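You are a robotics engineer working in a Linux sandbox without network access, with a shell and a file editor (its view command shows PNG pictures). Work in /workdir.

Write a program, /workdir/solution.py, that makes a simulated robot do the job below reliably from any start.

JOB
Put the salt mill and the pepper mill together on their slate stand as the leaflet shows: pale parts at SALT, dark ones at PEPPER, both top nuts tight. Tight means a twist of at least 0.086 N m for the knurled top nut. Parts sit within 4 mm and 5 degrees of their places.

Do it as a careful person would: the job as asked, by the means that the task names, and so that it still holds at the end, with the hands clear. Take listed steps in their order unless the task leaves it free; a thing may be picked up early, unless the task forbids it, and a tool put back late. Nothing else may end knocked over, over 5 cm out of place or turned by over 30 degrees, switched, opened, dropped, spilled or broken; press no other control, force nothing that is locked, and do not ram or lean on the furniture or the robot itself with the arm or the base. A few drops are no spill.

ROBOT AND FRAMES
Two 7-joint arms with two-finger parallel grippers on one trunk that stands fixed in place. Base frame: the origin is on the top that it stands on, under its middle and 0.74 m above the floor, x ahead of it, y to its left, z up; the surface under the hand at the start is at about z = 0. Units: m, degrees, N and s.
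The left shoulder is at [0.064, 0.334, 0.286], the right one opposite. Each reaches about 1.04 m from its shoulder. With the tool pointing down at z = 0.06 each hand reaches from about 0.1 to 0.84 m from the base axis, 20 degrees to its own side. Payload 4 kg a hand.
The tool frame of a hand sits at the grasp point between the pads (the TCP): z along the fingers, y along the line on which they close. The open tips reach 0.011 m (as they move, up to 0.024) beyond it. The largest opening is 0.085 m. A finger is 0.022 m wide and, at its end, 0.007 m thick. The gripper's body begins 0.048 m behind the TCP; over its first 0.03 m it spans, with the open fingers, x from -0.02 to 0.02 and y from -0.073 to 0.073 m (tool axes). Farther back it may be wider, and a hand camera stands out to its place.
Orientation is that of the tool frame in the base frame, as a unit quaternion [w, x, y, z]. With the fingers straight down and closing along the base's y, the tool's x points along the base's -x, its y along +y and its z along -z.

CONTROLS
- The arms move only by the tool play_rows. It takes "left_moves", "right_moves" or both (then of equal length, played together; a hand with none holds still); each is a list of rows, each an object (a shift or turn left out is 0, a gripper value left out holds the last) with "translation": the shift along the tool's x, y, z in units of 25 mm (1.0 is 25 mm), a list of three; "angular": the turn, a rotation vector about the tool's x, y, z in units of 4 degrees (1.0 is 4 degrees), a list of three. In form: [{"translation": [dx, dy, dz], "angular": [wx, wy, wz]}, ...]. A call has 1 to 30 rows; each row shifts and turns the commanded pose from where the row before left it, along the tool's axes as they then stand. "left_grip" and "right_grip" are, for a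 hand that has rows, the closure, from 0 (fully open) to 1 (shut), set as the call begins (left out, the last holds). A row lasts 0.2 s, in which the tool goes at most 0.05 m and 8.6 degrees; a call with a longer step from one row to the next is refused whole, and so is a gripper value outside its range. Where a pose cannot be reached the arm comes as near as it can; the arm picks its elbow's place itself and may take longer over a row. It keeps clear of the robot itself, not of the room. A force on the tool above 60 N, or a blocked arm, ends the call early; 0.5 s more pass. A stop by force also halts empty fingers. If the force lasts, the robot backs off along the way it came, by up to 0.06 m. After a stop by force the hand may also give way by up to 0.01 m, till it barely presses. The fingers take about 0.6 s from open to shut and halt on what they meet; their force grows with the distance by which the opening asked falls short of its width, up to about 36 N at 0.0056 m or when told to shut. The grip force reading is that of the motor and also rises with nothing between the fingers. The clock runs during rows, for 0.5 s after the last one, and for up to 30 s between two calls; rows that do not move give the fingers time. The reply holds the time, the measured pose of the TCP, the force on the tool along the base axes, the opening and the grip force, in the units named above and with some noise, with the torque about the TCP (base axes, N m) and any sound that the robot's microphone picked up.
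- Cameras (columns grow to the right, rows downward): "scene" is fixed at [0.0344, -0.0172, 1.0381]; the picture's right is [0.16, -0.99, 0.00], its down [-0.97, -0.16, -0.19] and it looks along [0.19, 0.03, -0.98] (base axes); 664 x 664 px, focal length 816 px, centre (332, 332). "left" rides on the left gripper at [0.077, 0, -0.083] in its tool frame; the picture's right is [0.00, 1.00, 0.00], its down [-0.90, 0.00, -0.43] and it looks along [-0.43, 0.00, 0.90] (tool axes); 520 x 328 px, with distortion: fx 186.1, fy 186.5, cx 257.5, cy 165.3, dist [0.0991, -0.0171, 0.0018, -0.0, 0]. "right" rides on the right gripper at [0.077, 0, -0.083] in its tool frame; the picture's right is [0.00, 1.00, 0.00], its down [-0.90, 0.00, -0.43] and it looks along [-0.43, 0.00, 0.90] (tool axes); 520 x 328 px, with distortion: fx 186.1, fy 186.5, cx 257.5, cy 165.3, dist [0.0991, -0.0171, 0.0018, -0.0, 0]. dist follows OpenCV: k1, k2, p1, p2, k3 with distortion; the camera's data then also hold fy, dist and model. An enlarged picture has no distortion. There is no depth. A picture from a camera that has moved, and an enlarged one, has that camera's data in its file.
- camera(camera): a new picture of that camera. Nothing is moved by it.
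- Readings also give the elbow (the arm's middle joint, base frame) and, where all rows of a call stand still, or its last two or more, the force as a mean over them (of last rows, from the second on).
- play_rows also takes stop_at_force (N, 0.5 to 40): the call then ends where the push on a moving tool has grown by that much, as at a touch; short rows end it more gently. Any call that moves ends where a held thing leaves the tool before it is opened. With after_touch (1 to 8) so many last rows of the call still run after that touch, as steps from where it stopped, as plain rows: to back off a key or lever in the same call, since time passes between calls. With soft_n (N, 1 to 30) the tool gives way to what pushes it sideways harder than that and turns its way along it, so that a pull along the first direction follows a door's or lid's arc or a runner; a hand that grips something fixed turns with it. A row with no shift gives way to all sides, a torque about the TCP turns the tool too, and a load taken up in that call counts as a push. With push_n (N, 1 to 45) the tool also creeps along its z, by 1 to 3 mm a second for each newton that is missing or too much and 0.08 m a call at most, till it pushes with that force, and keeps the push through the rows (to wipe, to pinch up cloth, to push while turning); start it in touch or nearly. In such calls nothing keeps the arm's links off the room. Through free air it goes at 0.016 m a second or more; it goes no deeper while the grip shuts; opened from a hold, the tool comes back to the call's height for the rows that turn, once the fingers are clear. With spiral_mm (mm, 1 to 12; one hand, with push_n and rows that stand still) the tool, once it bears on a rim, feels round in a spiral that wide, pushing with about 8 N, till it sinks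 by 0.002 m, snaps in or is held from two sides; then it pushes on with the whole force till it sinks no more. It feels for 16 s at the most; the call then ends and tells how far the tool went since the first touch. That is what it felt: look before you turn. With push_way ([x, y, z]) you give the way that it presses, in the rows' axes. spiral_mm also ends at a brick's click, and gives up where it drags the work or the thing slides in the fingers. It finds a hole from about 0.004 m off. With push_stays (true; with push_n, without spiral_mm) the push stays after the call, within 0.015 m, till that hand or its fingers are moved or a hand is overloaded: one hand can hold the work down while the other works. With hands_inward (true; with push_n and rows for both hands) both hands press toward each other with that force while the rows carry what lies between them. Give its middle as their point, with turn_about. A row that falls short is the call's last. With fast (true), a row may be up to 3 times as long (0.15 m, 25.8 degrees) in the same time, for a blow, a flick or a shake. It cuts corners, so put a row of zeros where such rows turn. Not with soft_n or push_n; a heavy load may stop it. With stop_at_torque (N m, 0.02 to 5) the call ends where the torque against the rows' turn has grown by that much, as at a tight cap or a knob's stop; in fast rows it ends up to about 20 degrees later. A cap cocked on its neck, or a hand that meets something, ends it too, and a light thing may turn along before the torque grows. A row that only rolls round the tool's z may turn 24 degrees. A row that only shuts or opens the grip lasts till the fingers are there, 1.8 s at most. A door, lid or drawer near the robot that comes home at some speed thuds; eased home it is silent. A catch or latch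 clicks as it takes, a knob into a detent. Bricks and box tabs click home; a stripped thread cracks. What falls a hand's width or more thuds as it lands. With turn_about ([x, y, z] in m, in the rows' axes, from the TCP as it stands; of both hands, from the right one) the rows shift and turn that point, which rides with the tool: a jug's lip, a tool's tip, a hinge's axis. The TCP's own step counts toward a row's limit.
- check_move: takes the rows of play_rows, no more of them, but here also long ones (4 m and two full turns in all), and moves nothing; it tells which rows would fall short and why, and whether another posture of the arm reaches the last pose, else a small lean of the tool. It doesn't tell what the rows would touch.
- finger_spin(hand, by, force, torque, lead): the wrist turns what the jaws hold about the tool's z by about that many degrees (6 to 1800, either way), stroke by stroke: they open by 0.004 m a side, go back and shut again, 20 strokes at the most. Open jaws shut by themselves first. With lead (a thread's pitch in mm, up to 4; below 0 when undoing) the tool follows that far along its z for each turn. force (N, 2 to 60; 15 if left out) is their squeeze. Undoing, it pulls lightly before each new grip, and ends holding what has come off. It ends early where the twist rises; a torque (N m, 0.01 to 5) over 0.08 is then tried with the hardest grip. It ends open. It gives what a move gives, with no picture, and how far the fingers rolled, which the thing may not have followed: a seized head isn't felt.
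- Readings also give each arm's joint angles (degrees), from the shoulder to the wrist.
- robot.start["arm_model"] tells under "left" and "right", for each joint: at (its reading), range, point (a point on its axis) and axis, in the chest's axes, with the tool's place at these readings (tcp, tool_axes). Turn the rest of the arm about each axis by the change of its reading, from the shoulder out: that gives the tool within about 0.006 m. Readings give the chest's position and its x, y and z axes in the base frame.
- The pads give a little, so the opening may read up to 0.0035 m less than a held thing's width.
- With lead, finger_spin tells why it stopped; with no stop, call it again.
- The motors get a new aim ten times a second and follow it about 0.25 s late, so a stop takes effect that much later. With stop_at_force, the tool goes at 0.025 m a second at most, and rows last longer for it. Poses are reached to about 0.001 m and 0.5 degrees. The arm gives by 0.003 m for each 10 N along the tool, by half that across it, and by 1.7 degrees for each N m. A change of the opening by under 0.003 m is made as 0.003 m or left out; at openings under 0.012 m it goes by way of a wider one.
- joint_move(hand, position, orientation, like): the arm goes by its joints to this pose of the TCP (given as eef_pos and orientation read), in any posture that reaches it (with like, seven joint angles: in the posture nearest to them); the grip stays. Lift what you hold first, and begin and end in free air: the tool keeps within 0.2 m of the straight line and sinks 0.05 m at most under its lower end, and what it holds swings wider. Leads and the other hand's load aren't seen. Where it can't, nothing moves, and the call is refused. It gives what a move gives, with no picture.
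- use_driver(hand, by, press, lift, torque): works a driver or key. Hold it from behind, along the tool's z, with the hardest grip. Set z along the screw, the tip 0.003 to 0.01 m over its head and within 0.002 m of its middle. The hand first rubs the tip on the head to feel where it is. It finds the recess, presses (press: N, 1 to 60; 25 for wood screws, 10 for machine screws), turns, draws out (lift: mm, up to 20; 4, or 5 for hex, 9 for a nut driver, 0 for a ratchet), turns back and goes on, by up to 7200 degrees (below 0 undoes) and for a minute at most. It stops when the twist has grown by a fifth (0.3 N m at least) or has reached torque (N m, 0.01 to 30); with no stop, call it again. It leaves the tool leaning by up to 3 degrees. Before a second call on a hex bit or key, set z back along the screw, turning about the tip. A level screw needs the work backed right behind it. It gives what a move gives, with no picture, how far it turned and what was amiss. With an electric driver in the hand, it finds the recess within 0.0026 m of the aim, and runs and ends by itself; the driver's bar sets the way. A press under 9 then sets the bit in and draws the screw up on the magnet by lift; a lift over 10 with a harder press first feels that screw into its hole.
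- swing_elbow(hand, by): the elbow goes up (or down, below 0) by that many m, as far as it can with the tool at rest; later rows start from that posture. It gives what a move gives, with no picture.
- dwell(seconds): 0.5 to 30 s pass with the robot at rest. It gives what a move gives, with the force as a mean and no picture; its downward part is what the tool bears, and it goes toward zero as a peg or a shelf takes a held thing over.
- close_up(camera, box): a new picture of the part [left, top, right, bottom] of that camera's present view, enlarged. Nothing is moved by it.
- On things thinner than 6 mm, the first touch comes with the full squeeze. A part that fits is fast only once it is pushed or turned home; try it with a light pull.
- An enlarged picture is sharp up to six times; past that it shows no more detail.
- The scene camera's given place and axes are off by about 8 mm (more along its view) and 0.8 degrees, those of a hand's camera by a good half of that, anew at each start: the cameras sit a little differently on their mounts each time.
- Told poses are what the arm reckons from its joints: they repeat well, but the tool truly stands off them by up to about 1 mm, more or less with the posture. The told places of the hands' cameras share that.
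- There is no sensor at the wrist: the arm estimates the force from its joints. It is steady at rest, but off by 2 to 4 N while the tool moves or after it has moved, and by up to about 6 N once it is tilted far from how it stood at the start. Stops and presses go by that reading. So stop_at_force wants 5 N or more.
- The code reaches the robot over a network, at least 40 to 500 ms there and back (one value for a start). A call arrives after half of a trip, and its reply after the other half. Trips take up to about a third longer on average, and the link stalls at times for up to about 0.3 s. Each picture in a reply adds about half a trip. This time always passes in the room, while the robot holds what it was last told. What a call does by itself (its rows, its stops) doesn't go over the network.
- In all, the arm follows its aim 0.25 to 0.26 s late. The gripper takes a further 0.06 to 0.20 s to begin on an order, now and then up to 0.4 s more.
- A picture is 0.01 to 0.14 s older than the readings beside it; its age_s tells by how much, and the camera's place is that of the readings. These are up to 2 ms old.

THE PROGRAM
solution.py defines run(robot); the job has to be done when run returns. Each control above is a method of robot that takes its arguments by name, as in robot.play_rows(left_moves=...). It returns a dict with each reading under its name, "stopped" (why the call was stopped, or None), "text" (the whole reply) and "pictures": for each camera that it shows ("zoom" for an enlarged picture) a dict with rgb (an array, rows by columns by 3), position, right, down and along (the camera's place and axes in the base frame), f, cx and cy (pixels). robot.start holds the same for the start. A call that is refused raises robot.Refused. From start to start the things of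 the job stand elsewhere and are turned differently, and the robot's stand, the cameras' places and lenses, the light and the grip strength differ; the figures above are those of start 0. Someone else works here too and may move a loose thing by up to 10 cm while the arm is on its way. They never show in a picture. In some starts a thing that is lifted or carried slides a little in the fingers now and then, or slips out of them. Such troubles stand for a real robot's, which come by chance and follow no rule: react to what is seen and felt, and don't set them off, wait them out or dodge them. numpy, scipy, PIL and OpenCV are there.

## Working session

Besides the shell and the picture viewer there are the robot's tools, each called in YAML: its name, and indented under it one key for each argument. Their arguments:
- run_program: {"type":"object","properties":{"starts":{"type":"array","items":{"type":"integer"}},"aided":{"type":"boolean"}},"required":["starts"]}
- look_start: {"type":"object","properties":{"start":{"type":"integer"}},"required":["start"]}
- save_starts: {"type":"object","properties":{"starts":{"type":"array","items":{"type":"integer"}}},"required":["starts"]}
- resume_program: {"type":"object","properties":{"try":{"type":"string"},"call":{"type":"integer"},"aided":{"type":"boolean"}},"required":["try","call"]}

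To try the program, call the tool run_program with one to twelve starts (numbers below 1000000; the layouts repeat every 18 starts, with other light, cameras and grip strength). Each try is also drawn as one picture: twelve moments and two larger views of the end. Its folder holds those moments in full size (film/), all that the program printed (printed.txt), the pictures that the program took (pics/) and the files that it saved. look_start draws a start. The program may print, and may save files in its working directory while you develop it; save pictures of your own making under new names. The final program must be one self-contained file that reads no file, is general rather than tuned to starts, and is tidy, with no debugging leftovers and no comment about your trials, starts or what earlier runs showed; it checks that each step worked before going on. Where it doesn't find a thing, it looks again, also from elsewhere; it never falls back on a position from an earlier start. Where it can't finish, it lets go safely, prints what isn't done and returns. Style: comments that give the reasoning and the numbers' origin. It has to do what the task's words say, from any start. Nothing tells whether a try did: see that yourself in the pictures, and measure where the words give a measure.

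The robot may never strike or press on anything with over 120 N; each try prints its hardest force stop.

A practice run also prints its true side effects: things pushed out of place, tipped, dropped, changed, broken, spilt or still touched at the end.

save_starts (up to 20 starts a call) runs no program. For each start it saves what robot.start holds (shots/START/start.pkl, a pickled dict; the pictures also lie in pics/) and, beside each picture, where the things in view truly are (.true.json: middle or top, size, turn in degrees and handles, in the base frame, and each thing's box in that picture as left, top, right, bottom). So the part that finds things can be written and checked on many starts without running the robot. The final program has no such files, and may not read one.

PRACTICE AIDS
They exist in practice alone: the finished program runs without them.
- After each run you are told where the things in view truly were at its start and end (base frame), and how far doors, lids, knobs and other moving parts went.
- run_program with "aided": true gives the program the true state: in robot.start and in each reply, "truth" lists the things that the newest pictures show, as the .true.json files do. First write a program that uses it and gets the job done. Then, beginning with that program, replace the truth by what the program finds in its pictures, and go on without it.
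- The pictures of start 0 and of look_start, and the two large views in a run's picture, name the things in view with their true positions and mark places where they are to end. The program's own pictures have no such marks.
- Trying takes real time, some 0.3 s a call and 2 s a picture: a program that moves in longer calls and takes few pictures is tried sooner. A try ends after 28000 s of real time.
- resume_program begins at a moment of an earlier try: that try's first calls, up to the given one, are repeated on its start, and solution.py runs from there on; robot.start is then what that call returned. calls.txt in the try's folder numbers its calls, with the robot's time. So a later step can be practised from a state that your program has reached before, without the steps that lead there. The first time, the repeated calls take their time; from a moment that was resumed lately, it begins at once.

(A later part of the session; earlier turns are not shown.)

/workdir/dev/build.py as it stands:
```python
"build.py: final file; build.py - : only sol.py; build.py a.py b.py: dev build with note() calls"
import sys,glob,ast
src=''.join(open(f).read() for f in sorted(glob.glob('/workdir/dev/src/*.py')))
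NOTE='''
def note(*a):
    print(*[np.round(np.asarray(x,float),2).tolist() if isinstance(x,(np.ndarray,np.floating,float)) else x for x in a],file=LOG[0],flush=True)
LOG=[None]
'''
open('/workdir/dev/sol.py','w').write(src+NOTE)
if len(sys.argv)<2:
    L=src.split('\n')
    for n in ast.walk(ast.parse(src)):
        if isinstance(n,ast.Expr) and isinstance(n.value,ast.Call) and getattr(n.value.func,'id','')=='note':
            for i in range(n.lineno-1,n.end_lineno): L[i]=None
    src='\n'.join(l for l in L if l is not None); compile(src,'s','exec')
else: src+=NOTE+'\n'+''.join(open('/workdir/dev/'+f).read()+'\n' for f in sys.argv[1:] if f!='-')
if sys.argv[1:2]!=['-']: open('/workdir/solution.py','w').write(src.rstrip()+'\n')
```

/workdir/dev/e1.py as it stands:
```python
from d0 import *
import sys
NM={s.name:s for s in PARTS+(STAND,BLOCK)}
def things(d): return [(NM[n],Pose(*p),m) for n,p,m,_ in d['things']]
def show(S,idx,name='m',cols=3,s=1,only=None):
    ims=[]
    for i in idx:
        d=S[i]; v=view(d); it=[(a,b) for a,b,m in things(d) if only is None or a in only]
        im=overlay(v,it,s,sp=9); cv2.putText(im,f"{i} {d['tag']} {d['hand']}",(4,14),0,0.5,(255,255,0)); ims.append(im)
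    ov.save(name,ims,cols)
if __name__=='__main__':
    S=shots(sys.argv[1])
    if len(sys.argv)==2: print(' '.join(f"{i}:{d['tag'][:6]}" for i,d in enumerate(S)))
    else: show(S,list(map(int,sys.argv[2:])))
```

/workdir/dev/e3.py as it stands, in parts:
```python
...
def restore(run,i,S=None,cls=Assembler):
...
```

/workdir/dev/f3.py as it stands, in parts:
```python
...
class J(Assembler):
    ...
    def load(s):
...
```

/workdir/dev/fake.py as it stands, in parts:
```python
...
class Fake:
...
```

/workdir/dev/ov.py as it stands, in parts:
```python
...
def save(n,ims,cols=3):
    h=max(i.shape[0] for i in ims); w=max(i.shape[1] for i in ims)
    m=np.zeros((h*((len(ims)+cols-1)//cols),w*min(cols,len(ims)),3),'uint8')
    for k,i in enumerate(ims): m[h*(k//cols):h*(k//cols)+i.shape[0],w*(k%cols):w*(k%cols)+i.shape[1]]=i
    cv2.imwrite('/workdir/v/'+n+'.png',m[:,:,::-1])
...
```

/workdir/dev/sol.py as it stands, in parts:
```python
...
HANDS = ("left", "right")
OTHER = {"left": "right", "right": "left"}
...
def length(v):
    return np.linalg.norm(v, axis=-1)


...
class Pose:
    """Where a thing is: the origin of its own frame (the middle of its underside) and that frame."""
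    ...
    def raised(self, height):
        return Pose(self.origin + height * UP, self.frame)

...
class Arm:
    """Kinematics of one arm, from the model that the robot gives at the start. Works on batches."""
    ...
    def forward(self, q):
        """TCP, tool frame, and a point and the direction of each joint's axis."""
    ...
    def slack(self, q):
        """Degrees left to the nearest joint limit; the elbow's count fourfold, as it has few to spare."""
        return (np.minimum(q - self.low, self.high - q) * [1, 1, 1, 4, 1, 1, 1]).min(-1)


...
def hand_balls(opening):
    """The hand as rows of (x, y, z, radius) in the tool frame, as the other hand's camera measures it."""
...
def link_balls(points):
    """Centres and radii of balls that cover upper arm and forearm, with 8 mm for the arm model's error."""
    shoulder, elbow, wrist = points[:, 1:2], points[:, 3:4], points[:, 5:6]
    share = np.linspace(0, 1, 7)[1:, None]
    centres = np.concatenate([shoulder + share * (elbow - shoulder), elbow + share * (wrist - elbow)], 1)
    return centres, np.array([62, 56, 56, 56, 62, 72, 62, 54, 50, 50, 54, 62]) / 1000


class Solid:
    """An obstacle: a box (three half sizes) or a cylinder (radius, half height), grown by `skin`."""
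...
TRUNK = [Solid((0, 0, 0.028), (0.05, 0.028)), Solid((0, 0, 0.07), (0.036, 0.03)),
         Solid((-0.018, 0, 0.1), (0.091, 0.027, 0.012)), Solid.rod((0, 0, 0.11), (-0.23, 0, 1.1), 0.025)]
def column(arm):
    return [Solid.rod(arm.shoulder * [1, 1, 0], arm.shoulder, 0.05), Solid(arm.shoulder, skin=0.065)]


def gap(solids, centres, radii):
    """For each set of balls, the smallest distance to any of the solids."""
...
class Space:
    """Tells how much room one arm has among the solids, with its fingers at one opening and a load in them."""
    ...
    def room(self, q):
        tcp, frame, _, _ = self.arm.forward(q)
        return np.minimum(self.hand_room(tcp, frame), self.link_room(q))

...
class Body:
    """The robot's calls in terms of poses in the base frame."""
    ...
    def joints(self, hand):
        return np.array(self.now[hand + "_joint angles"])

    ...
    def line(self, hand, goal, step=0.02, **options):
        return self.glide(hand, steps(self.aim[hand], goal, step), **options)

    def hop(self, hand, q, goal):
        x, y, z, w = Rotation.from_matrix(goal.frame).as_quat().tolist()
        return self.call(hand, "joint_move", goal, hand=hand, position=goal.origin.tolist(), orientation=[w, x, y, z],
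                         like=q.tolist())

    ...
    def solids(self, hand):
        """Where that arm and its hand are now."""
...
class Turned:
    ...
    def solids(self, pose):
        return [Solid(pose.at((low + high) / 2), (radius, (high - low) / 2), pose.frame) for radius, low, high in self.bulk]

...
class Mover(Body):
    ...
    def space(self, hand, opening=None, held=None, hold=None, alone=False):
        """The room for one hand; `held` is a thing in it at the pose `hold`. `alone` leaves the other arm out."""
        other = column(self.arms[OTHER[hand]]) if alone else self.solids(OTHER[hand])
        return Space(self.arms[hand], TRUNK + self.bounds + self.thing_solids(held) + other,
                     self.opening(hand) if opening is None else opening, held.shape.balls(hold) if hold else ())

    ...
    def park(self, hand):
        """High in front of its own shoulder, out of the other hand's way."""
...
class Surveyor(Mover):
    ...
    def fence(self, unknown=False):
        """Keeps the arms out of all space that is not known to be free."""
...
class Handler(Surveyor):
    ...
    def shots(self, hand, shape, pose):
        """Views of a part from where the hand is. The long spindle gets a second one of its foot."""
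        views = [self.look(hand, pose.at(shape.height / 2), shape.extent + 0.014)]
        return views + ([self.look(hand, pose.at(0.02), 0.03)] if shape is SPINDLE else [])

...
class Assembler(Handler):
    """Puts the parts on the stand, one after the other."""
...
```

```bash
cd /workdir/dev; python3 - <<'E'
from e3 import *
j,S=restore('018_start0',104); A=j.arms['left']
print(j.joints('right'),j.now['right_elbow'],j.now['right_eef_pos'])
for q in ([-98,-51,-61,86,7,94,-44],[-94,-62,-48,82,30,104,-37],[-92,-67,-42,80,42,109,-33]):
    t,f,p,_=A.forward(q); c,r=link_balls(p); B=hand_balls(.085); H=t+B[:,:3]@f[0].T
    print(q,'other arm',gap(j.solids('right'),c,r),gap(j.solids('right'),H[None],B[:,3]),'trunk',gap(TRUNK,c,r),gap(TRUNK,H[None],B[:,3]), 'to camera',(length(np.vstack([c[0],H])-[.034,-.017,1.038])).min())
# accepted postures: smallest clearances
rows=[]
for run in sorted(glob.glob('../runs/01[78]_start*')):
    try: S=pickle.load(open(run+'/shots.pkl','rb'))
    except Exception: continue
    n=int(run.split('start')[1]); r=fake.Fake(n); b=Body(r)
    for i,d in enumerate(S):
        b.now=d['now']; h=d['hand']
        if d['tag'] in('check_hold','sight'): continue
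        t,f,p,_=b.arms[h].forward(b.joints(h)); c,r=link_balls(p); B=hand_balls(.085); H=t+B[:,:3]@f[0].T; O=b.solids(OTHER[h])
        rows.append((gap(O,c,r)[0],gap(O,H[None],B[:,3])[0],gap(TRUNK,c,r)[0],gap(TRUNK,H[None],B[:,3])[0],b.arms[h].slack(b.joints(h))/1e3,abs(b.joints(h)[1])/1e3,abs(b.joints(h)[5])/1e3,p[0,3,2]))
    del S
R=np.array(rows)*1e3; print(np.sort(R,0)[:14].T.round()); print(np.sort(R,0)[-10:,5:7].T.round())
E
```

```text
[-126.6  -12.5  -95.3   85.9  -12.2   93.   -89.3] [0.1081, -0.2449, 0.695] [0.3804, -0.3993, 0.3998]
[-98, -51, -61, 86, 7, 94, -44] other arm [inf] [inf] trunk [0.1] [0.42] to camera 0.476578579094999
[-94, -62, -48, 82, 30, 104, -37] other arm [inf] [inf] trunk [0.06] [0.29] to camera 0.41357560540675214
[-92, -67, -42, 80, 42, 109, -33] other arm [0.13] [inf] trunk [0.05] [0.2] to camera 0.35078438146781826
[[ 21.  21.  21.  22.  34.  34.  36.  36.  39.  39.  42.  43.  44.  44.]
 [ -3.  -3.  -3.  13.  15.  17.  17.  19.  21.  32.  35.  36.  37.  38.]
 [ 18.  29.  32.  32.  33.  34.  34.  35.  35.  35.  35.  35.  36.  36.]
 [ -4.   2.   2.   4.   8.   9.  14.  17.  17.  17.  17.  18.  19.  19.]
 [  8.   8.   8.   8.   9.  10.  11.  11.  11.  11.  11.  13.  13.  14.]
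 [  0.   0.   0.   0.   0.   0.   0.   0.   1.   1.   1.   1.   1.   2.]
 [  8.  14.  14.  14.  14.  17.  19.  19.  20.  21.  23.  23.  25.  25.]
 [425. 425. 425. 426. 427. 428. 428. 428. 428. 430. 434. 435. 435. 435.]]
[[ 70.  70.  70.  70.  70.  71.  71.  71.  71.  72.]
 [ 99. 100. 100. 100. 100. 103. 109. 109. 109. 109.]]
```

```bash
cd /workdir/dev; python3 - <<'E'
from e3 import *
def own(A,q):
    t,f,p,_=A.forward(q); c,r=link_balls(p); B=hand_balls(.085); B=B[(B[:,3]>.015)&(B[:,2]>-.2)]; H=t+B[:,:3]@f[0].T
    D=length(H[:,None]-c[0,None,5:10])-r[5:10]-B[:,3,None]; k=np.unravel_index(D.argmin(),D.shape)
    return D.min()*1e3,k[1]+5,B[k[0],0]*1e3,q[5],q[6]
st=pickle.load(open(f'../shots/0/start.pkl','rb')); A=Arm(st,'left'); print(A.upper,A.fore,A.last)
for q in ([-98,-51,-61,86,7,94,-44],[-92,-67,-42,80,42,109,-33],[16,54,-113,80,-46,117,70]): print(np.round(own(A,q)))
rows=[]
for run in sorted(glob.glob('../runs/01[78]_start*')):
    try: S=pickle.load(open(run+'/shots.pkl','rb'))
    except Exception: continue
    n=int(run.split('start')[1]); r=fake.Fake(n); b=Body(r)
    for i,d in enumerate(S):
        b.now=d['now']; h=d['hand']
        if d['tag'] not in('check_hold','sight'): rows.append(own(b.arms[h],b.joints(h)))
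    del S
R=np.array(rows); print(R[np.argsort(R[:,0])[:8]].round()); print(R[np.argsort(-np.abs(R[:,3]))[:8]].round())
E
cat > t9.py <<'E'
import pickle,time
def run(robot):
    LOG[0]=open('notes.txt','w'); j=Assembler(robot); j.fence(True); out=[]
    rng=np.random.default_rng(int(abs(robot.start['left_eef_pos'][0])*1e7+abs(robot.start['right_eef_pos'][1])*1e5))
    for hand in HANDS: j.line(hand, j.aim[hand].raised(max(0, 0.37 - j.aim[hand].origin[2])), 0.03)
    for h in ('left','right')*2:
      try: j.park(OTHER[h])
      except Trouble: pass
      j.parked=set(); A=j.arms[h]
      for _ in range(35):
        sp=j.space(h); q0=j.joints(h)
        for _ in range(30):
            Q=np.clip(q0+rng.uniform(-40,40,(60,7)),A.low+3,A.high-3); r=sp.room(Q)
            # favour tight places and joint limits
            k=[i for i in np.argsort(np.minimum(r,0.1)*rng.random()*10+np.clip(A.slack(Q),0,30)/30*rng.random()+rng.random(60)*.5) if r[i]>0.015 and (sp.room(q0+np.linspace(.1,1,12)[:,None]*(Q[i]-q0))>0.01).all()][:1]
            if k: break
        else: break
        q=Q[k[0]]; t,f,_,_=A.forward(q); t0=j.now['clock']; other=j.joints(OTHER[h])
        try: stop=j.hop(h,q,Pose(t[0],f[0]))
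        except Trouble as w: stop=str(w)
        out.append((h,q0,q,j.joints(h),other,stop,j.now['clock']-t0))
        pickle.dump(out,open('hops.pkl','wb'))
    print(len(out),sum(np.abs(o[2]-o[3]).max()>6 for o in out))
E
python3 build.py t9.py
```

```text
0.42077573548358466 0.3143345391568526 0.309501079865389
[ 60.   9.   0.  94. -44.]
[ 36.   9.   0. 109. -33.]
[ 26.   9.   0. 117.  70.]
[[ 36.   9.   0. 109.  18.]
 [ 36.   9.   0. 109.  18.]
 [ 36.   9.   0. 109.  18.]
 [ 36.   9.   0. 109.  18.]
 [ 45.   9.   0. 103. 164.]
 [ 50.   9.   0. 100.  29.]
 [ 50.   9.   0. 100.  29.]
 [ 50.   9.   0. 100.  29.]]
[[  36.    9.    0.  109.   18.]
 [  36.    9.    0.  109.   18.]
 [  36.    9.    0.  109.   18.]
 [  36.    9.    0.  109.   18.]
 [  45.    9.    0.  103.  164.]
 [  51.    9.    0. -100. -115.]
 [  50.    9.    0.  100.   29.]
 [  50.    9.    0.  100.   29.]]
```

run_program:
  starts: [0,1,2,16]

```text
start 0: the program ran to its end; ended at 349 s after 135 calls; force stops 0; side effects: none; picture: runs/021_start0/film.png
truly, at the start (base frame, m): mill spindle middle [0.464, -0.028, 0.046], turned 83.0 degrees; salt grinding ring middle [0.315, -0.239, 0.007], turned -28.0 degrees; salt mill barrel middle [0.235, 0.261, 0.046], turned -121.0 degrees; drive plate middle [0.263, 0.164, 0.006], turned 172.0 degrees; salt mill head middle [0.406, -0.207, 0.02], turned -28.0 degrees; mill spindle middle [0.051, 0.109, 0.069], turned 74.0 degrees; pepper grinding ring middle [0.097, 0.003, 0.007], turned -3.0 degrees; pepper mill barrel middle [0.202, -0.241, 0.046], turned 94.0 degrees; drive plate middle [0.324, -0.161, 0.006], turned 89.0 degrees; pepper mill head middle [0.375, 0.216, 0.02], turned -66.0 degrees; knurled top nut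 middle [0.277, -0.012, 0.009], turned 66.0 degrees; knurled top nut middle [0.156, -0.179, 0.009], turned 15.0 degrees; leaflet middle [0.571, 0.041, 0.133], turned -87.0 degrees; spindle block middle [0.369, -0.008, 0.009], turned -99.0 degrees; slate mill stand middle [0.198, -0.04, 0.018], turned -90.0 degrees
truly, at the end (base frame, m): mill spindle middle [0.464, -0.028, 0.046], turned 83.0 degrees; salt grinding ring middle [0.315, -0.239, 0.007], turned -28.0 degrees; salt mill barrel middle [0.235, 0.261, 0.046], turned -121.0 degrees; drive plate middle [0.263, 0.164, 0.006], turned 172.0 degrees; salt mill head middle [0.406, -0.207, 0.02], turned -28.0 degrees; mill spindle middle [0.051, 0.109, 0.069], turned 74.0 degrees; pepper grinding ring middle [0.097, 0.003, 0.007], turned -3.0 degrees; pepper mill barrel middle [0.202, -0.241, 0.046], turned 94.0 degrees; drive plate middle [0.324, -0.161, 0.006], turned 89.0 degrees; pepper mill head middle [0.375, 0.216, 0.02], turned -66.0 degrees; knurled top nut middle [0.277, -0.012, 0.009], turned 66.0 degrees; knurled top nut middle [0.156, -0.179, 0.009], turned 15.0 degrees
118 26

start 1: the program ran to its end; ended at 312 s after 117 calls; force stops 0; side effects: none; picture: runs/021_start1/film.png
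truly, at the start (base frame, m): mill spindle middle [0.48, 0.162, 0.069], turned 157.0 degrees; salt grinding ring middle [0.093, -0.034, 0.007], turned 49.0 degrees; salt mill barrel middle [0.37, 0.295, 0.046], turned -96.0 degrees; drive plate middle [0.416, 0.121, 0.006], turned -145.0 degrees; salt mill head middle [0.459, -0.214, 0.02], turned 160.0 degrees; mill spindle middle [0.203, 0.267, 0.069], turned 178.0 degrees; pepper grinding ring middle [0.107, 0.044, 0.007], turned 44.0 degrees; pepper mill barrel middle [0.271, -0.206, 0.046], turned 155.0 degrees; drive plate middle [0.094, -0.17, 0.006], turned -79.0 degrees; pepper mill head middle [0.311, 0.192, 0.02], turned 79.0 degrees; knurled top nut middle [0.119, 0.119, 0.009], turned -137.0 degrees; knurled top nut middle [0.384, -0.084, 0.009], turned 176.0 degrees; spindle block middle [0.373, 0.01, 0.009], turned -90.0 degrees; slate mill stand middle [0.248, 0.01, 0.018], turned -90.0 degrees; leaflet middle [0.626, -0.041, 0.133], turned -90.0 degrees
truly, at the end (base frame, m): mill spindle middle [0.48, 0.162, 0.069], turned 157.0 degrees; salt grinding ring middle [0.093, -0.034, 0.007], turned 49.0 degrees; salt mill barrel middle [0.37, 0.295, 0.046], turned -96.0 degrees; drive plate middle [0.416, 0.121, 0.006], turned -145.0 degrees; salt mill head middle [0.459, -0.214, 0.02], turned 160.0 degrees; mill spindle middle [0.203, 0.267, 0.069], turned 178.0 degrees; pepper grinding ring middle [0.107, 0.044, 0.007], turned 44.0 degrees; pepper mill barrel middle [0.271, -0.206, 0.046], turned 155.0 degrees; drive plate middle [0.094, -0.17, 0.006], turned -79.0 degrees; pepper mill head middle [0.311, 0.192, 0.02], turned 79.0 degrees; knurled top nut middle [0.119, 0.119, 0.009], turned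 -137.0 degrees; knurled top nut middle [0.384, -0.084, 0.009], turned 176.0 degrees
105 43

start 2: the program ran to its end; ended at 374 s after 140 calls; force stops 0; side effects: none; picture: runs/021_start2/film.png
truly, at the start (base frame, m): mill spindle middle [0.329, -0.228, 0.069], turned 8.0 degrees; salt grinding ring middle [0.045, -0.212, 0.007], turned 99.0 degrees; salt mill barrel middle [0.252, 0.095, 0.046], turned 106.0 degrees; drive plate middle [0.154, 0.001, 0.006], turned 54.0 degrees; salt mill head middle [0.244, -0.334, 0.02], turned 71.0 degrees; mill spindle middle [0.449, -0.111, 0.069], turned 166.0 degrees; pepper grinding ring middle [0.194, 0.221, 0.007], turned -117.0 degrees; pepper mill barrel middle [0.443, -0.246, 0.046], turned -15.0 degrees; drive plate middle [0.146, -0.163, 0.006], turned -119.0 degrees; pepper mill head middle [0.383, 0.201, 0.02], turned 64.0 degrees; knurled top nut middle [0.393, 0.113, 0.009], turned 54.0 degrees; knurled top nut middle [0.221, -0.238, 0.009], turned 68.0 degrees; leaflet middle [0.608, -0.099, 0.133], turned -86.0 degrees; spindle block middle [0.373, -0.09, 0.009], turned -90.0 degrees; slate mill stand middle [0.248, -0.09, 0.018], turned -90.0 degrees
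truly, at the end (base frame, m): mill spindle middle [0.329, -0.228, 0.069], turned 8.0 degrees; salt grinding ring middle [0.045, -0.212, 0.007], turned 99.0 degrees; salt mill barrel middle [0.252, 0.095, 0.046], turned 106.0 degrees; drive plate middle [0.154, 0.001, 0.006], turned 54.0 degrees; salt mill head middle [0.244, -0.334, 0.02], turned 71.0 degrees; mill spindle middle [0.449, -0.111, 0.069], turned 166.0 degrees; pepper grinding ring middle [0.194, 0.221, 0.007], turned -117.0 degrees; pepper mill barrel middle [0.443, -0.246, 0.046], turned -15.0 degrees; drive plate middle [0.146, -0.163, 0.006], turned -119.0 degrees; pepper mill head middle [0.383, 0.201, 0.02], turned 64.0 degrees; knurled top nut middle [0.393, 0.113, 0.009], turned 54.0 degrees; knurled top nut middle [0.221, -0.238, 0.009], turned 68.0 degrees
125 35

start 16: the program ran to its end; ended at 281 s after 113 calls; force stops 0; side effects: none; picture: runs/021_start16/film.png
truly, at the start (base frame, m): mill spindle middle [0.213, 0.249, 0.069], turned 86.0 degrees; salt grinding ring middle [0.14, 0.083, 0.007], turned 73.0 degrees; salt mill barrel middle [0.383, 0.355, 0.046], turned 164.0 degrees; salt mill head middle [0.259, -0.074, 0.02], turned -164.0 degrees; mill spindle middle [0.364, 0.0, 0.069], turned 13.0 degrees; pepper grinding ring middle [-0.001, 0.237, 0.007], turned 114.0 degrees; pepper mill barrel middle [0.356, -0.083, 0.046], turned 77.0 degrees; drive plate middle [0.138, -0.041, 0.006], turned 150.0 degrees; pepper mill head middle [0.211, 0.366, 0.02], turned -89.0 degrees; knurled top nut middle [0.3, 0.344, 0.009], turned 117.0 degrees; knurled top nut middle [0.417, -0.146, 0.009], turned -84.0 degrees; leaflet middle [0.575, 0.093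, 0.133], turned -91.0 degrees; spindle block middle [0.373, 0.11, 0.009], turned -90.0 degrees; slate mill stand middle [0.248, 0.11, 0.018], turned -90.0 degrees
truly, at the end (base frame, m): mill spindle middle [0.213, 0.249, 0.069], turned 86.0 degrees; salt grinding ring middle [0.14, 0.083, 0.007], turned 73.0 degrees; salt mill barrel middle [0.383, 0.355, 0.046], turned 164.0 degrees; salt mill head middle [0.259, -0.074, 0.02], turned -164.0 degrees; mill spindle middle [0.364, 0.0, 0.069], turned 13.0 degrees; pepper grinding ring middle [-0.001, 0.237, 0.007], turned 114.0 degrees; drive plate middle [0.138, -0.041, 0.006], turned 150.0 degrees; pepper mill head middle [0.211, 0.366, 0.02], turned -89.0 degrees; knurled top nut middle [0.3, 0.344, 0.009], turned 117.0 degrees; leaflet middle [0.575, 0.093, 0.133], turned -91.0 degrees
105 34
```

```bash
cd /workdir/dev; cat > e6.py <<'E'
from e3 import *
rows=[]
for run in sorted(glob.glob('../runs/021_start*')):
    n=int(run.split('start')[1]); b=Body(fake.Fake(n))
    for h,q0,q,q1,other,stop,dt in pickle.load(open(run+'/hops.pkl','rb')):
        A=b.arms[h]; Q=q0+np.linspace(0,1,15)[:,None]*(q-q0); t,f,p,_=A.forward(Q); c,r=link_balls(p); B=hand_balls(.085); H=t[:,None]+B[:,:3]@np.swapaxes(f,1,2)
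        O=b.arms[OTHER[h]]; to,fo,po,_=O.forward(other); co,ro=link_balls(po); So=column(O)+[Solid(a,skin=x) for a,x in zip(co[0],ro)]+[Solid(to[0]+fo[0]@x[:3],skin=x[3]) for x in B if x[3]>.01]
        g=lambda S:np.minimum(np.minimum(gap(S,c,r),gap(S,H,B[:,3])),.2)*1e3
        sp=Space(A,[],.085); big=B[:,3]>.015
        own=(length(H[:,big,None]-c[:,None,:4])-r[:4]-B[big,3,None]).min((1,2))*1e3; col=np.minimum(np.minimum(gap(column(A),H,B[:,3]),gap(column(A),c[:,-2:],r[-2:])),.2)*1e3
        sl=np.minimum(q-A.low,A.high-q)
        dev=np.abs(q1-q).max(); kind=2 if stop and 'refused' in stop else 1 if dev>15 else 0
        rows.append((kind,dev,dt,g(TRUNK)[-1],g(TRUNK).min(),g(So)[-1],g(So).min(),own.min(),col.min(),sl.min(),sl.argmin(),(min(t[0,2],t[-1,2])-t[:,2].min())*1e3,*t[-1]*1e3,*q,stop))
R=np.array([r[:-1] for r in rows]); np.save('/tmp/hops.npy',R)
import collections; print(collections.Counter([(r[0],r[-1]) for r in rows]))
print('kind dev dt trunk trunkmin other othermin own col slack which sink tcp q')
np.set_printoptions(precision=0,linewidth=200)
print(np.percentile(R[R[:,0]==0][:,1:12],[0,2,10,50,90,98,100],axis=0))
print(R[R[:,0]==1].round().astype(int)); print(R[R[:,0]==2][::3].round().astype(int))
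E
python3 e6.py
```

```text
Counter({(0, None): 384, (2, 'joint_move was refused: it found no way there; nothing moved'): 47, (1, None): 22})
kind dev dt trunk trunkmin other othermin own col slack which sink tcp q
[[  0.   1.  15.  -5.  19.  12.  15.  15.   3.   0.   0.]
 [  0.   2.  17.  13.  38.  20.  18.  29.   3.   0.   0.]
 [  1.   2.  29.  19. 144.  68.  28.  60.   3.   3.   0.]
 [  2.   3. 164.  91. 200. 200. 139. 200.   3.   5.   0.]
 [  8.   3. 200. 200. 200. 200. 346. 200.   5.   6.   0.]
 [ 12.   4. 200. 200. 200. 200. 391. 200.  19.   6.  14.]
 [ 15.   9. 200. 200. 200. 200. 402. 200.  35.   6.  37.]]
[[   1   16    3   30   25  200   65   80   84    3    6    0   50   78  206   -9   -6  -71  132  -30   53 -172]
 [   1   19    3   54   54  200  200  166  200    3    5    0  -80 -147  653   -2  -62  -31   54   -4  114  165]
 [   1  203   14  193   58  200  200   23   87    3    5    0 -276 -463  489  -21  -86    3   87   57  114  149]
 [   1   17    3   19   19  200  172   37  137    3    5    0   46   26  422   84   16  -93  141   71  114 -172]
 [   1   91    5   21   21  118  118  100   83    3    3    0  375 -442  388  -93  -90  -70  142  172   -8   33]
 [   1   17    2  117   90  200  200   39   36    3    5    1  -61 -238  402   60    0   -7  120  -31  114  169]
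 [   1  171   12   59   59  200  200   39   60    3    6    0  -82 -134  642   47   71 -165   92   35   78  172]
 [   1   16    3  200  165   26   26  356  200    3    2    0   57 -261  778 -119  -32 -172    5  -70   96   36]
 [   1   41    6  180  180  200  200  107  129    3    3    0  532 -219  404 -127  -92  -22  142   55 -114   78]
 [   1   20    3  200  200  200  200  305  200    3    6    0 -807   35  548    4  -58 -107   52 -129   24 -172]
 [   1   67    7  200  200  200  200  371  200    3    3    0  587  120 1046   -4   41  -47    5  -74   54 -172]
 [   1   22    3   34   34  200  200  224  200    3    5    0   39  104  842  -55  -36  -19   70 -133  114   90]
 [   1   17    2   32   32  200  200  254  200    3    5    0  236  -11  796  -65  -36  -10   82 -110  114   76]
 [   1   20    3   41   41  109  109  262  200    3    5    1   66  147  782  -58  -34  -47   82 -132  114   76]
 [   1   26    3   66   66  200  200  189  200    3    5    0  308   62  698  -80  -33  -63  115 -139  114   84]
 [   1  211   13  200  200   84   84  131  200    3    6    0  216  201  469   37   39   -9  109 -107   99  172]
 [   1  170   10   18   18  200  200  120  200    3    5    0  338  -16  650  105   44  162   86   93 -114   29]
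 [   1   17    3  200  200  200  200  369  200    3    6    0  435  221 1033   69    0   60   13   -7   73 -172]
 [   1   21    3  200  185  200  149  392  200    3    6    0  268   79 1260   88    6   55   24   23   -2 -172]
 [   1   15    3   17   17  200  200  333  200    3    6    0 -648  366  708  130   41  -72   64  -57   30 -172]
 [   1   33    3   66   66  200  200  199  200    3    4    0 -181  155  920   65   45 -137  117 -172   70 -135]
 [   1   81    6  200   20  200  200  294  200    3    0    0   60 -430 1195  172  -35   -1   56  -85   17  -93]]
[[   2   29    0  200  200  200  200  189  200    3    5    0  127   68  853   38   -6   14  103 -126  114 -153]
 [   2   35    0   89   89  153  152   73   97    3    4    0  196 -246  410 -105  -94  -25   97  172 -110   27]
 [   2   39    0   42   29   90   82  235  200    3    5    0  435  147  323  -96  -89  -29   87   73 -114  107]
 [   2   16    0   18   18  200  200  264  200    3    0    0 -194   63  865 -172   17 -171    5 -109  114  172]
 [   2   37    0   86   16  200  200  268  200    3    0    0  -92  126  961 -172   38 -169   25  -56   95  165]
 [   2   39    0  200   18  200  200  268  200    3    0    0  602  117  876 -172  -20 -139   37 -101   81  129]
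 [   2   37    0  200  200  200  200  367  200    3    0    0   64  383 1187 -172   34 -172   41    3   31  101]
 [   2   35    0   34   34  122  122   89  200    3    5    0  370  -93  354  -95  -94   -6  124  104 -114    3]
 [   2   40    0  113   70  200  200   35   72    3    3    0  210 -243  532   27  -16  -93  142   61  114   40]
 [   2   28    0  190  190  200  200   45   49    3    5    0   80 -401  409  -19  -22  -13  112   16  114   46]
 [   2   39    0  165  165  200  200  362  200    3    6    0 -807 -206  486  -28  -73 -133   13 -143    4 -172]
 [   2   38    0   25   25  200  108  188  200    4    5    0  219   -3  808  -65  -36  -39  117 -151  113   57]
 [   2   35    0  200  200  200  200  225  200    3    4    0  130  171  982   23   -4  -24   94 -172  114 -152]
 [   2   36    0  200  200  200  200  111  200    3    3    0  -22 -256  782   16  -48   26  142   53 -114   45]
 [   2   39    0   45   45  200   19  383  200    3    6    0 -337 -201  938  101   32  -49   12  -14   52 -172]
 [   2   39    0  175  175  200  200  174  200    3    5    0  131 -123  705  -16  -35   18  112  -87  114  120]]
```

```bash
cd /workdir/dev; cat > e7.py <<'E'
from e3 import *
rows=[]
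for run in sorted(glob.glob('../runs/021_start*')):
    n=int(run.split('start')[1]); b=Body(fake.Fake(n))
    for h,q0,q,q1,other,stop,dt in pickle.load(open(run+'/hops.pkl','rb')):
        A=b.arms[h]; s=lambda q:np.minimum(q-A.low,A.high-q)
        rows.append((s(q0),s(q),s(q1),np.abs(q1-q).max(),stop is not None,q0,q,q1))
np.set_printoptions(precision=0,linewidth=220)
for k in range(7):
    ok=[r for r in rows if not r[4] and r[1][k]<3.5]
    print('joint',k,len(ok),'refused',sum(r[4] for r in rows if r[1][k]<3.5),'slack reached',np.percentile([r[2][k] for r in ok],[0,10,50,90,100]).round(1).tolist() if ok else '')
for r in sorted(rows,key=lambda r:-r[1].min()):
    if r[1].min()>3.5: print(round(r[1].min(),1),r[1].argmin(),'from',round(r[0].min(),1),r[0].argmin(),'dev',round(r[3]),'REF' if r[4] else '',end=' | ')
E
python3 e7.py
```

```text
joint 0 17 refused 11 slack reached [2.0, 2.4, 5.1, 10.9, 84.4]
joint 1 0 refused 0 slack reached 
joint 2 17 refused 5 slack reached [0.3, 1.6, 4.5, 10.8, 18.6]
joint 3 72 refused 13 slack reached [0.6, 2.6, 3.0, 3.4, 6.8]
joint 4 35 refused 3 slack reached [1.8, 2.3, 3.0, 6.2, 93.9]
joint 5 179 refused 30 slack reached [0.8, 2.6, 3.3, 11.9, 61.1]
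joint 6 133 refused 7 slack reached [0.8, 2.4, 3.5, 7.1, 162.2]
35.1 6 from 3.3 6 dev 2  | 30.7 3 from 37.1 6 dev 0  | 26.4 6 from 26.7 5 dev 2  | 24.6 3 from 1.4 6 dev 2  | 20.2 5 from 3.0 3 dev 0  | 20.2 5 from 26.5 5 dev 1  | 20.2 3 from 14.4 5 dev 7  | 19.0 5 from 2.5 5 dev 1  | 18.8 5 from 3.4 5 dev 3  | 18.3 6 from 3.4 6 dev 6  | 16.7 6 from 9.6 6 dev 2  | 16.6 5 from 3.4 5 dev 1  | 16.5 3 from 2.6 6 dev 1  | 16.3 5 from 2.3 5 dev 2  | 11.9 5 from 5.3 5 dev 1  | 11.0 3 from 3.1 3 dev 1  | 10.1 4 from 7.3 4 dev 2  | 9.9 6 from 4.1 6 dev 7  | 9.7 6 from 3.1 6 dev 1  | 9.4 6 from 19.1 6 dev 1  | 9.1 6 from 2.5 6 dev 3  | 8.9 5 from 4.3 5 dev 1  | 8.9 4 from 2.9 3 dev 4  | 8.9 6 from 4.4 6 dev 0  | 8.7 6 from 3.7 6 dev 2  | 7.7 4 from 3.2 4 dev 3  | 7.1 6 from 21.4 3 dev 9  | 6.9 6 from 9.0 6 dev 5  | 6.8 2 from 2.7 5 dev 4  | 6.5 5 from 24.6 5 dev 0  | 6.3 5 from 3.4 4 dev 4  | 6.1 0 from 0.8 5 dev 6  | 5.6 4 from 1.7 5 dev 2  | 5.5 5 from 26.2 5 dev 2  | 5.5 6 from 4.6 6 dev 7  | 5.5 5 from 20.3 3 dev 36 REF | 4.9 6 from 4.0 5 dev 0  | 4.9 6 from 3.2 6 dev 1  | 4.7 6 from 25.3 3 dev 3  | 4.6 4 from 26.5 4 dev 3  | 4.3 6 from 3.3 5 dev 1  | 4.0 5 from 2.9 5 dev 1  | 3.8 5 from 18.3 5 dev 9  | 3.8 5 from 2.8 3 dev 2  | 3.7 5 from 18.9 5 dev 38 REF | 3.6 5 from 26.5 5 dev 3  | 3.6 4 from 2.2 4 dev 3  | 
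```

```bash
cd /workdir/dev; cat >> e7.py <<'E'
print()
import matplotlib; matplotlib.use('Agg'); import matplotlib.pyplot as plt
f,ax=plt.subplots(1,3,figsize=(15,5))
for a,(i,k) in zip(ax,((6,5),(4,5),(2,3))):
  for r in rows:
    q=r[6]; other=np.delete(r[1],[5] if k==5 else [3]).min()>4
    if other: a.plot(q[i],q[k]+np.random.normal(0,1.5),'rx' if r[4] else 'mo' if r[3]>15 else 'g.')
  a.set_xlabel(f'q{i+1}'); a.set_ylabel(f'q{k+1}')
plt.tight_layout(); plt.savefig('../v/m.png',dpi=80)
E
python3 e7.py | tail -1 | cut -c1-200
```

```text
35.1 6 from 3.3 6 dev 2  | 30.7 3 from 37.1 6 dev 0  | 26.4 6 from 26.7 5 dev 2  | 24.6 3 from 1.4 6 dev 2  | 20.2 5 from 3.0 3 dev 0  | 20.2 5 from 26.5 5 dev 1  | 20.2 3 from 14.4 5 dev 7  | 19.0 5 Traceback (most recent call last):
  File "/workdir/dev/e7.py", line 15, in <module>
    import matplotlib; matplotlib.use('Agg'); import matplotlib.pyplot as plt
    ^^^^^^^^^^^^^^^^^
ModuleNotFoundError: No module named 'matplotlib'
```

```bash
cd /workdir/dev; python3 - <<'E'
from e3 import *
rows=[]
for run in sorted(glob.glob('../runs/021_start*')):
    n=int(run.split('start')[1]); b=Body(fake.Fake(n))
    for h,q0,q,q1,other,stop,dt in pickle.load(open(run+'/hops.pkl','rb')):
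        A=b.arms[h]; s=lambda q:np.minimum(q-A.low,A.high-q)
        rows.append((s(q),np.abs(q1-q).max(),stop is not None,q0,q,q1,h))
for side in (1,-1):
    L=sorted((r[4][6],'R' if r[2] else 'W' if r[1]>60 else 'd' if r[1]>12 else '.') for r in rows if r[4][5]*side>108 and np.delete(r[0],5).min()>4)
    print(side,' '.join(f'{a:.0f}{b}' for a,b in L))
L=sorted((r[4][4],'R' if r[2] else 'W' if r[1]>60 else 'd' if r[1]>12 else '.') for r in rows if r[4][5]>108 and np.delete(r[0],5).min()>4)
print('by q5',' '.join(f'{a:.0f}{b}' for a,b in L))
np.set_printoptions(precision=0,linewidth=220)
for r in rows:
    if not r[2] and 9<r[1]<40 and np.delete(r[0],5).min()>4: print(r[6][0],r[4].round(),(r[5]-r[4]).round(),(r[3]-r[4]).round())
E
```

```text
1 -167. -162d -159. -158. -155. -153R -152. -151. -150. -150. -149. -134. -134R -132. -128. -125. -111. -7. 6. 7. 10. 23. 30. 31. 31. 35. 36. 38. 42. 42. 46R 47. 49. 57. 57. 57R 62. 64. 65. 65R 68. 69. 73. 73. 76d 76d 77. 77. 80. 80. 82R 84d 86. 86. 87. 90. 90d 91. 92. 92. 93R 96. 98. 98R 102. 102. 102. 103. 103. 107R 111. 116. 117. 117. 117. 118. 119. 119. 120. 120R 120R 121. 125. 125. 127. 127. 128. 128R 128. 129. 131. 132. 133. 139R 139. 140. 141. 141. 142. 146. 148. 148. 149. 149W 151. 156. 156R 157. 157R 157. 158. 158. 158R 161. 162. 165d 166. 169d 170.
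-1 -62R -31. -30. -27. -27. -24. 2R 3R 7. 9. 15. 23. 28R 29W 32. 33. 40. 41. 43. 49. 52. 59. 59d 60. 61. 67. 74. 76. 82. 83. 89. 92. 101. 101. 107R 114. 116. 121.
by q5 -151R -144R -139d -133d -132d -132. -130R -126R -118. -116. -115. -112. -110d -108. -105. -104. -98. -89. -87R -86. -84. -75. -75. -74. -68. -67. -63. -50. -49. -47. -47R -45. -42. -38. -36. -36. -35. -31d -29. -28. -27. -22. -22. -22. -21. -21. -20. -20. -16. -14. -13. -11. -10. -10. -8R -8. -7. -6. -6. -5. -4d -3. -3R -2. -2. -0. -0. 0R 1. 1R 1. 2R 2. 3. 3. 4. 5. 6. 7. 10. 10R 11. 13R 13. 15. 15. 16. 16. 16R 17. 17. 20. 20. 20R 22. 22. 23. 25. 25. 28. 32. 34. 35. 37. 39. 42. 43. 43. 44d 50. 57W 61. 63. 73R 73. 73. 74. 76. 83.
r [ -2. -62. -31.  54.  -4. 114. 165.] [  8.   6. -19.  -0.  16.   0. -14.] [ -8.  30.  18. -17.  34.  -3.   7.]
l [  40.   32.  -76.  132.   44.  114. -162.] [ 5. -8. 12.  0.  2. -8.  8.] [-15. -38.  36. -38. -29. -26. -10.]
r [-120.  -38.  -69.   91.   84. -113.   83.] [ 3.  7. -7. -0.  7.  9.  1.] [ 32. -23.   1.  -5.   1.  14.   5.]
r [-132.  -40.  -43.  128.  121. -114.  101.] [ 9.  5.  0.  0. -0.  9. -5.] [ 15.   9. -32. -37. -30.  10. -17.]
r [ 60.  -0.  -7. 120. -31. 114. 169.] [-17.   1. -17.  -1.   0.   0.  -0.] [ -8.  -7. -28. -11.  21.  -0. -12.]
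r [-144.  -72.  -26.  128.  108. -114.   32.] [ 8.  5. -6. -0.  1. 11. -4.] [ 22.  34.   1. -32.  25.   5.   4.]
r [-112.  -67.  -62.  119.   53. -114.   59.] [  5.  12. -10.  -0.   8.  15.  10.] [-25.  29.   3.  18.  28.   8.  32.]
l [   9.    7.  -79.  105.  -86.  114. -158.] [ -2.   7. -10.   0.   4.  -9.  -1.] [ 26. -14.  32.   8.  33. -18. -15.]
r [ 29.   3. -15. 119. -21. 114.  77.] [ 9. -0.  9.  0. -0.  0.  0.] [ 19. -16.  29. -31.  24.   0.  26.]
r [  -7.  -49.   -1.  130. -104.  114.   47.] [ 11.   0.  -0.  -0.   3. -11.   2.] [-27.  10.  31.  13.  21.  -5.  14.]
r [ -55.  -36.  -19.   70. -133.  114.   90.] [ 21.   5.  -6.   0.  22. -15.   9.] [ 37.   6.  35.  28.  22.  -2. -10.]
r [ -65.  -36.  -10.   82. -110.  114.   76.] [ 17.   2.  -1.   0.  12. -13.   3.] [ 11.   3.  19. -28.  25.  -3.  13.]
r [ -58.  -34.  -47.   82. -132.  114.   76.] [ 18.  11.  -5.  -0.  20. -16.  11.] [ 10.   0.  36.   1.  35. -13.   4.]
r [ -80.  -33.  -63.  115. -139.  114.   84.] [ 26.  22.  -1.   0.  16. -25.  22.] [ 31.  35.  26. -36.  22.   0.  37.]
l [  90.   -0.   45.   41.   24.  -11. -168.] [-9.  0. -9. -0. -3.  0.  3.] [ -7.   6.   1. -18. -18.   9.  17.]
```

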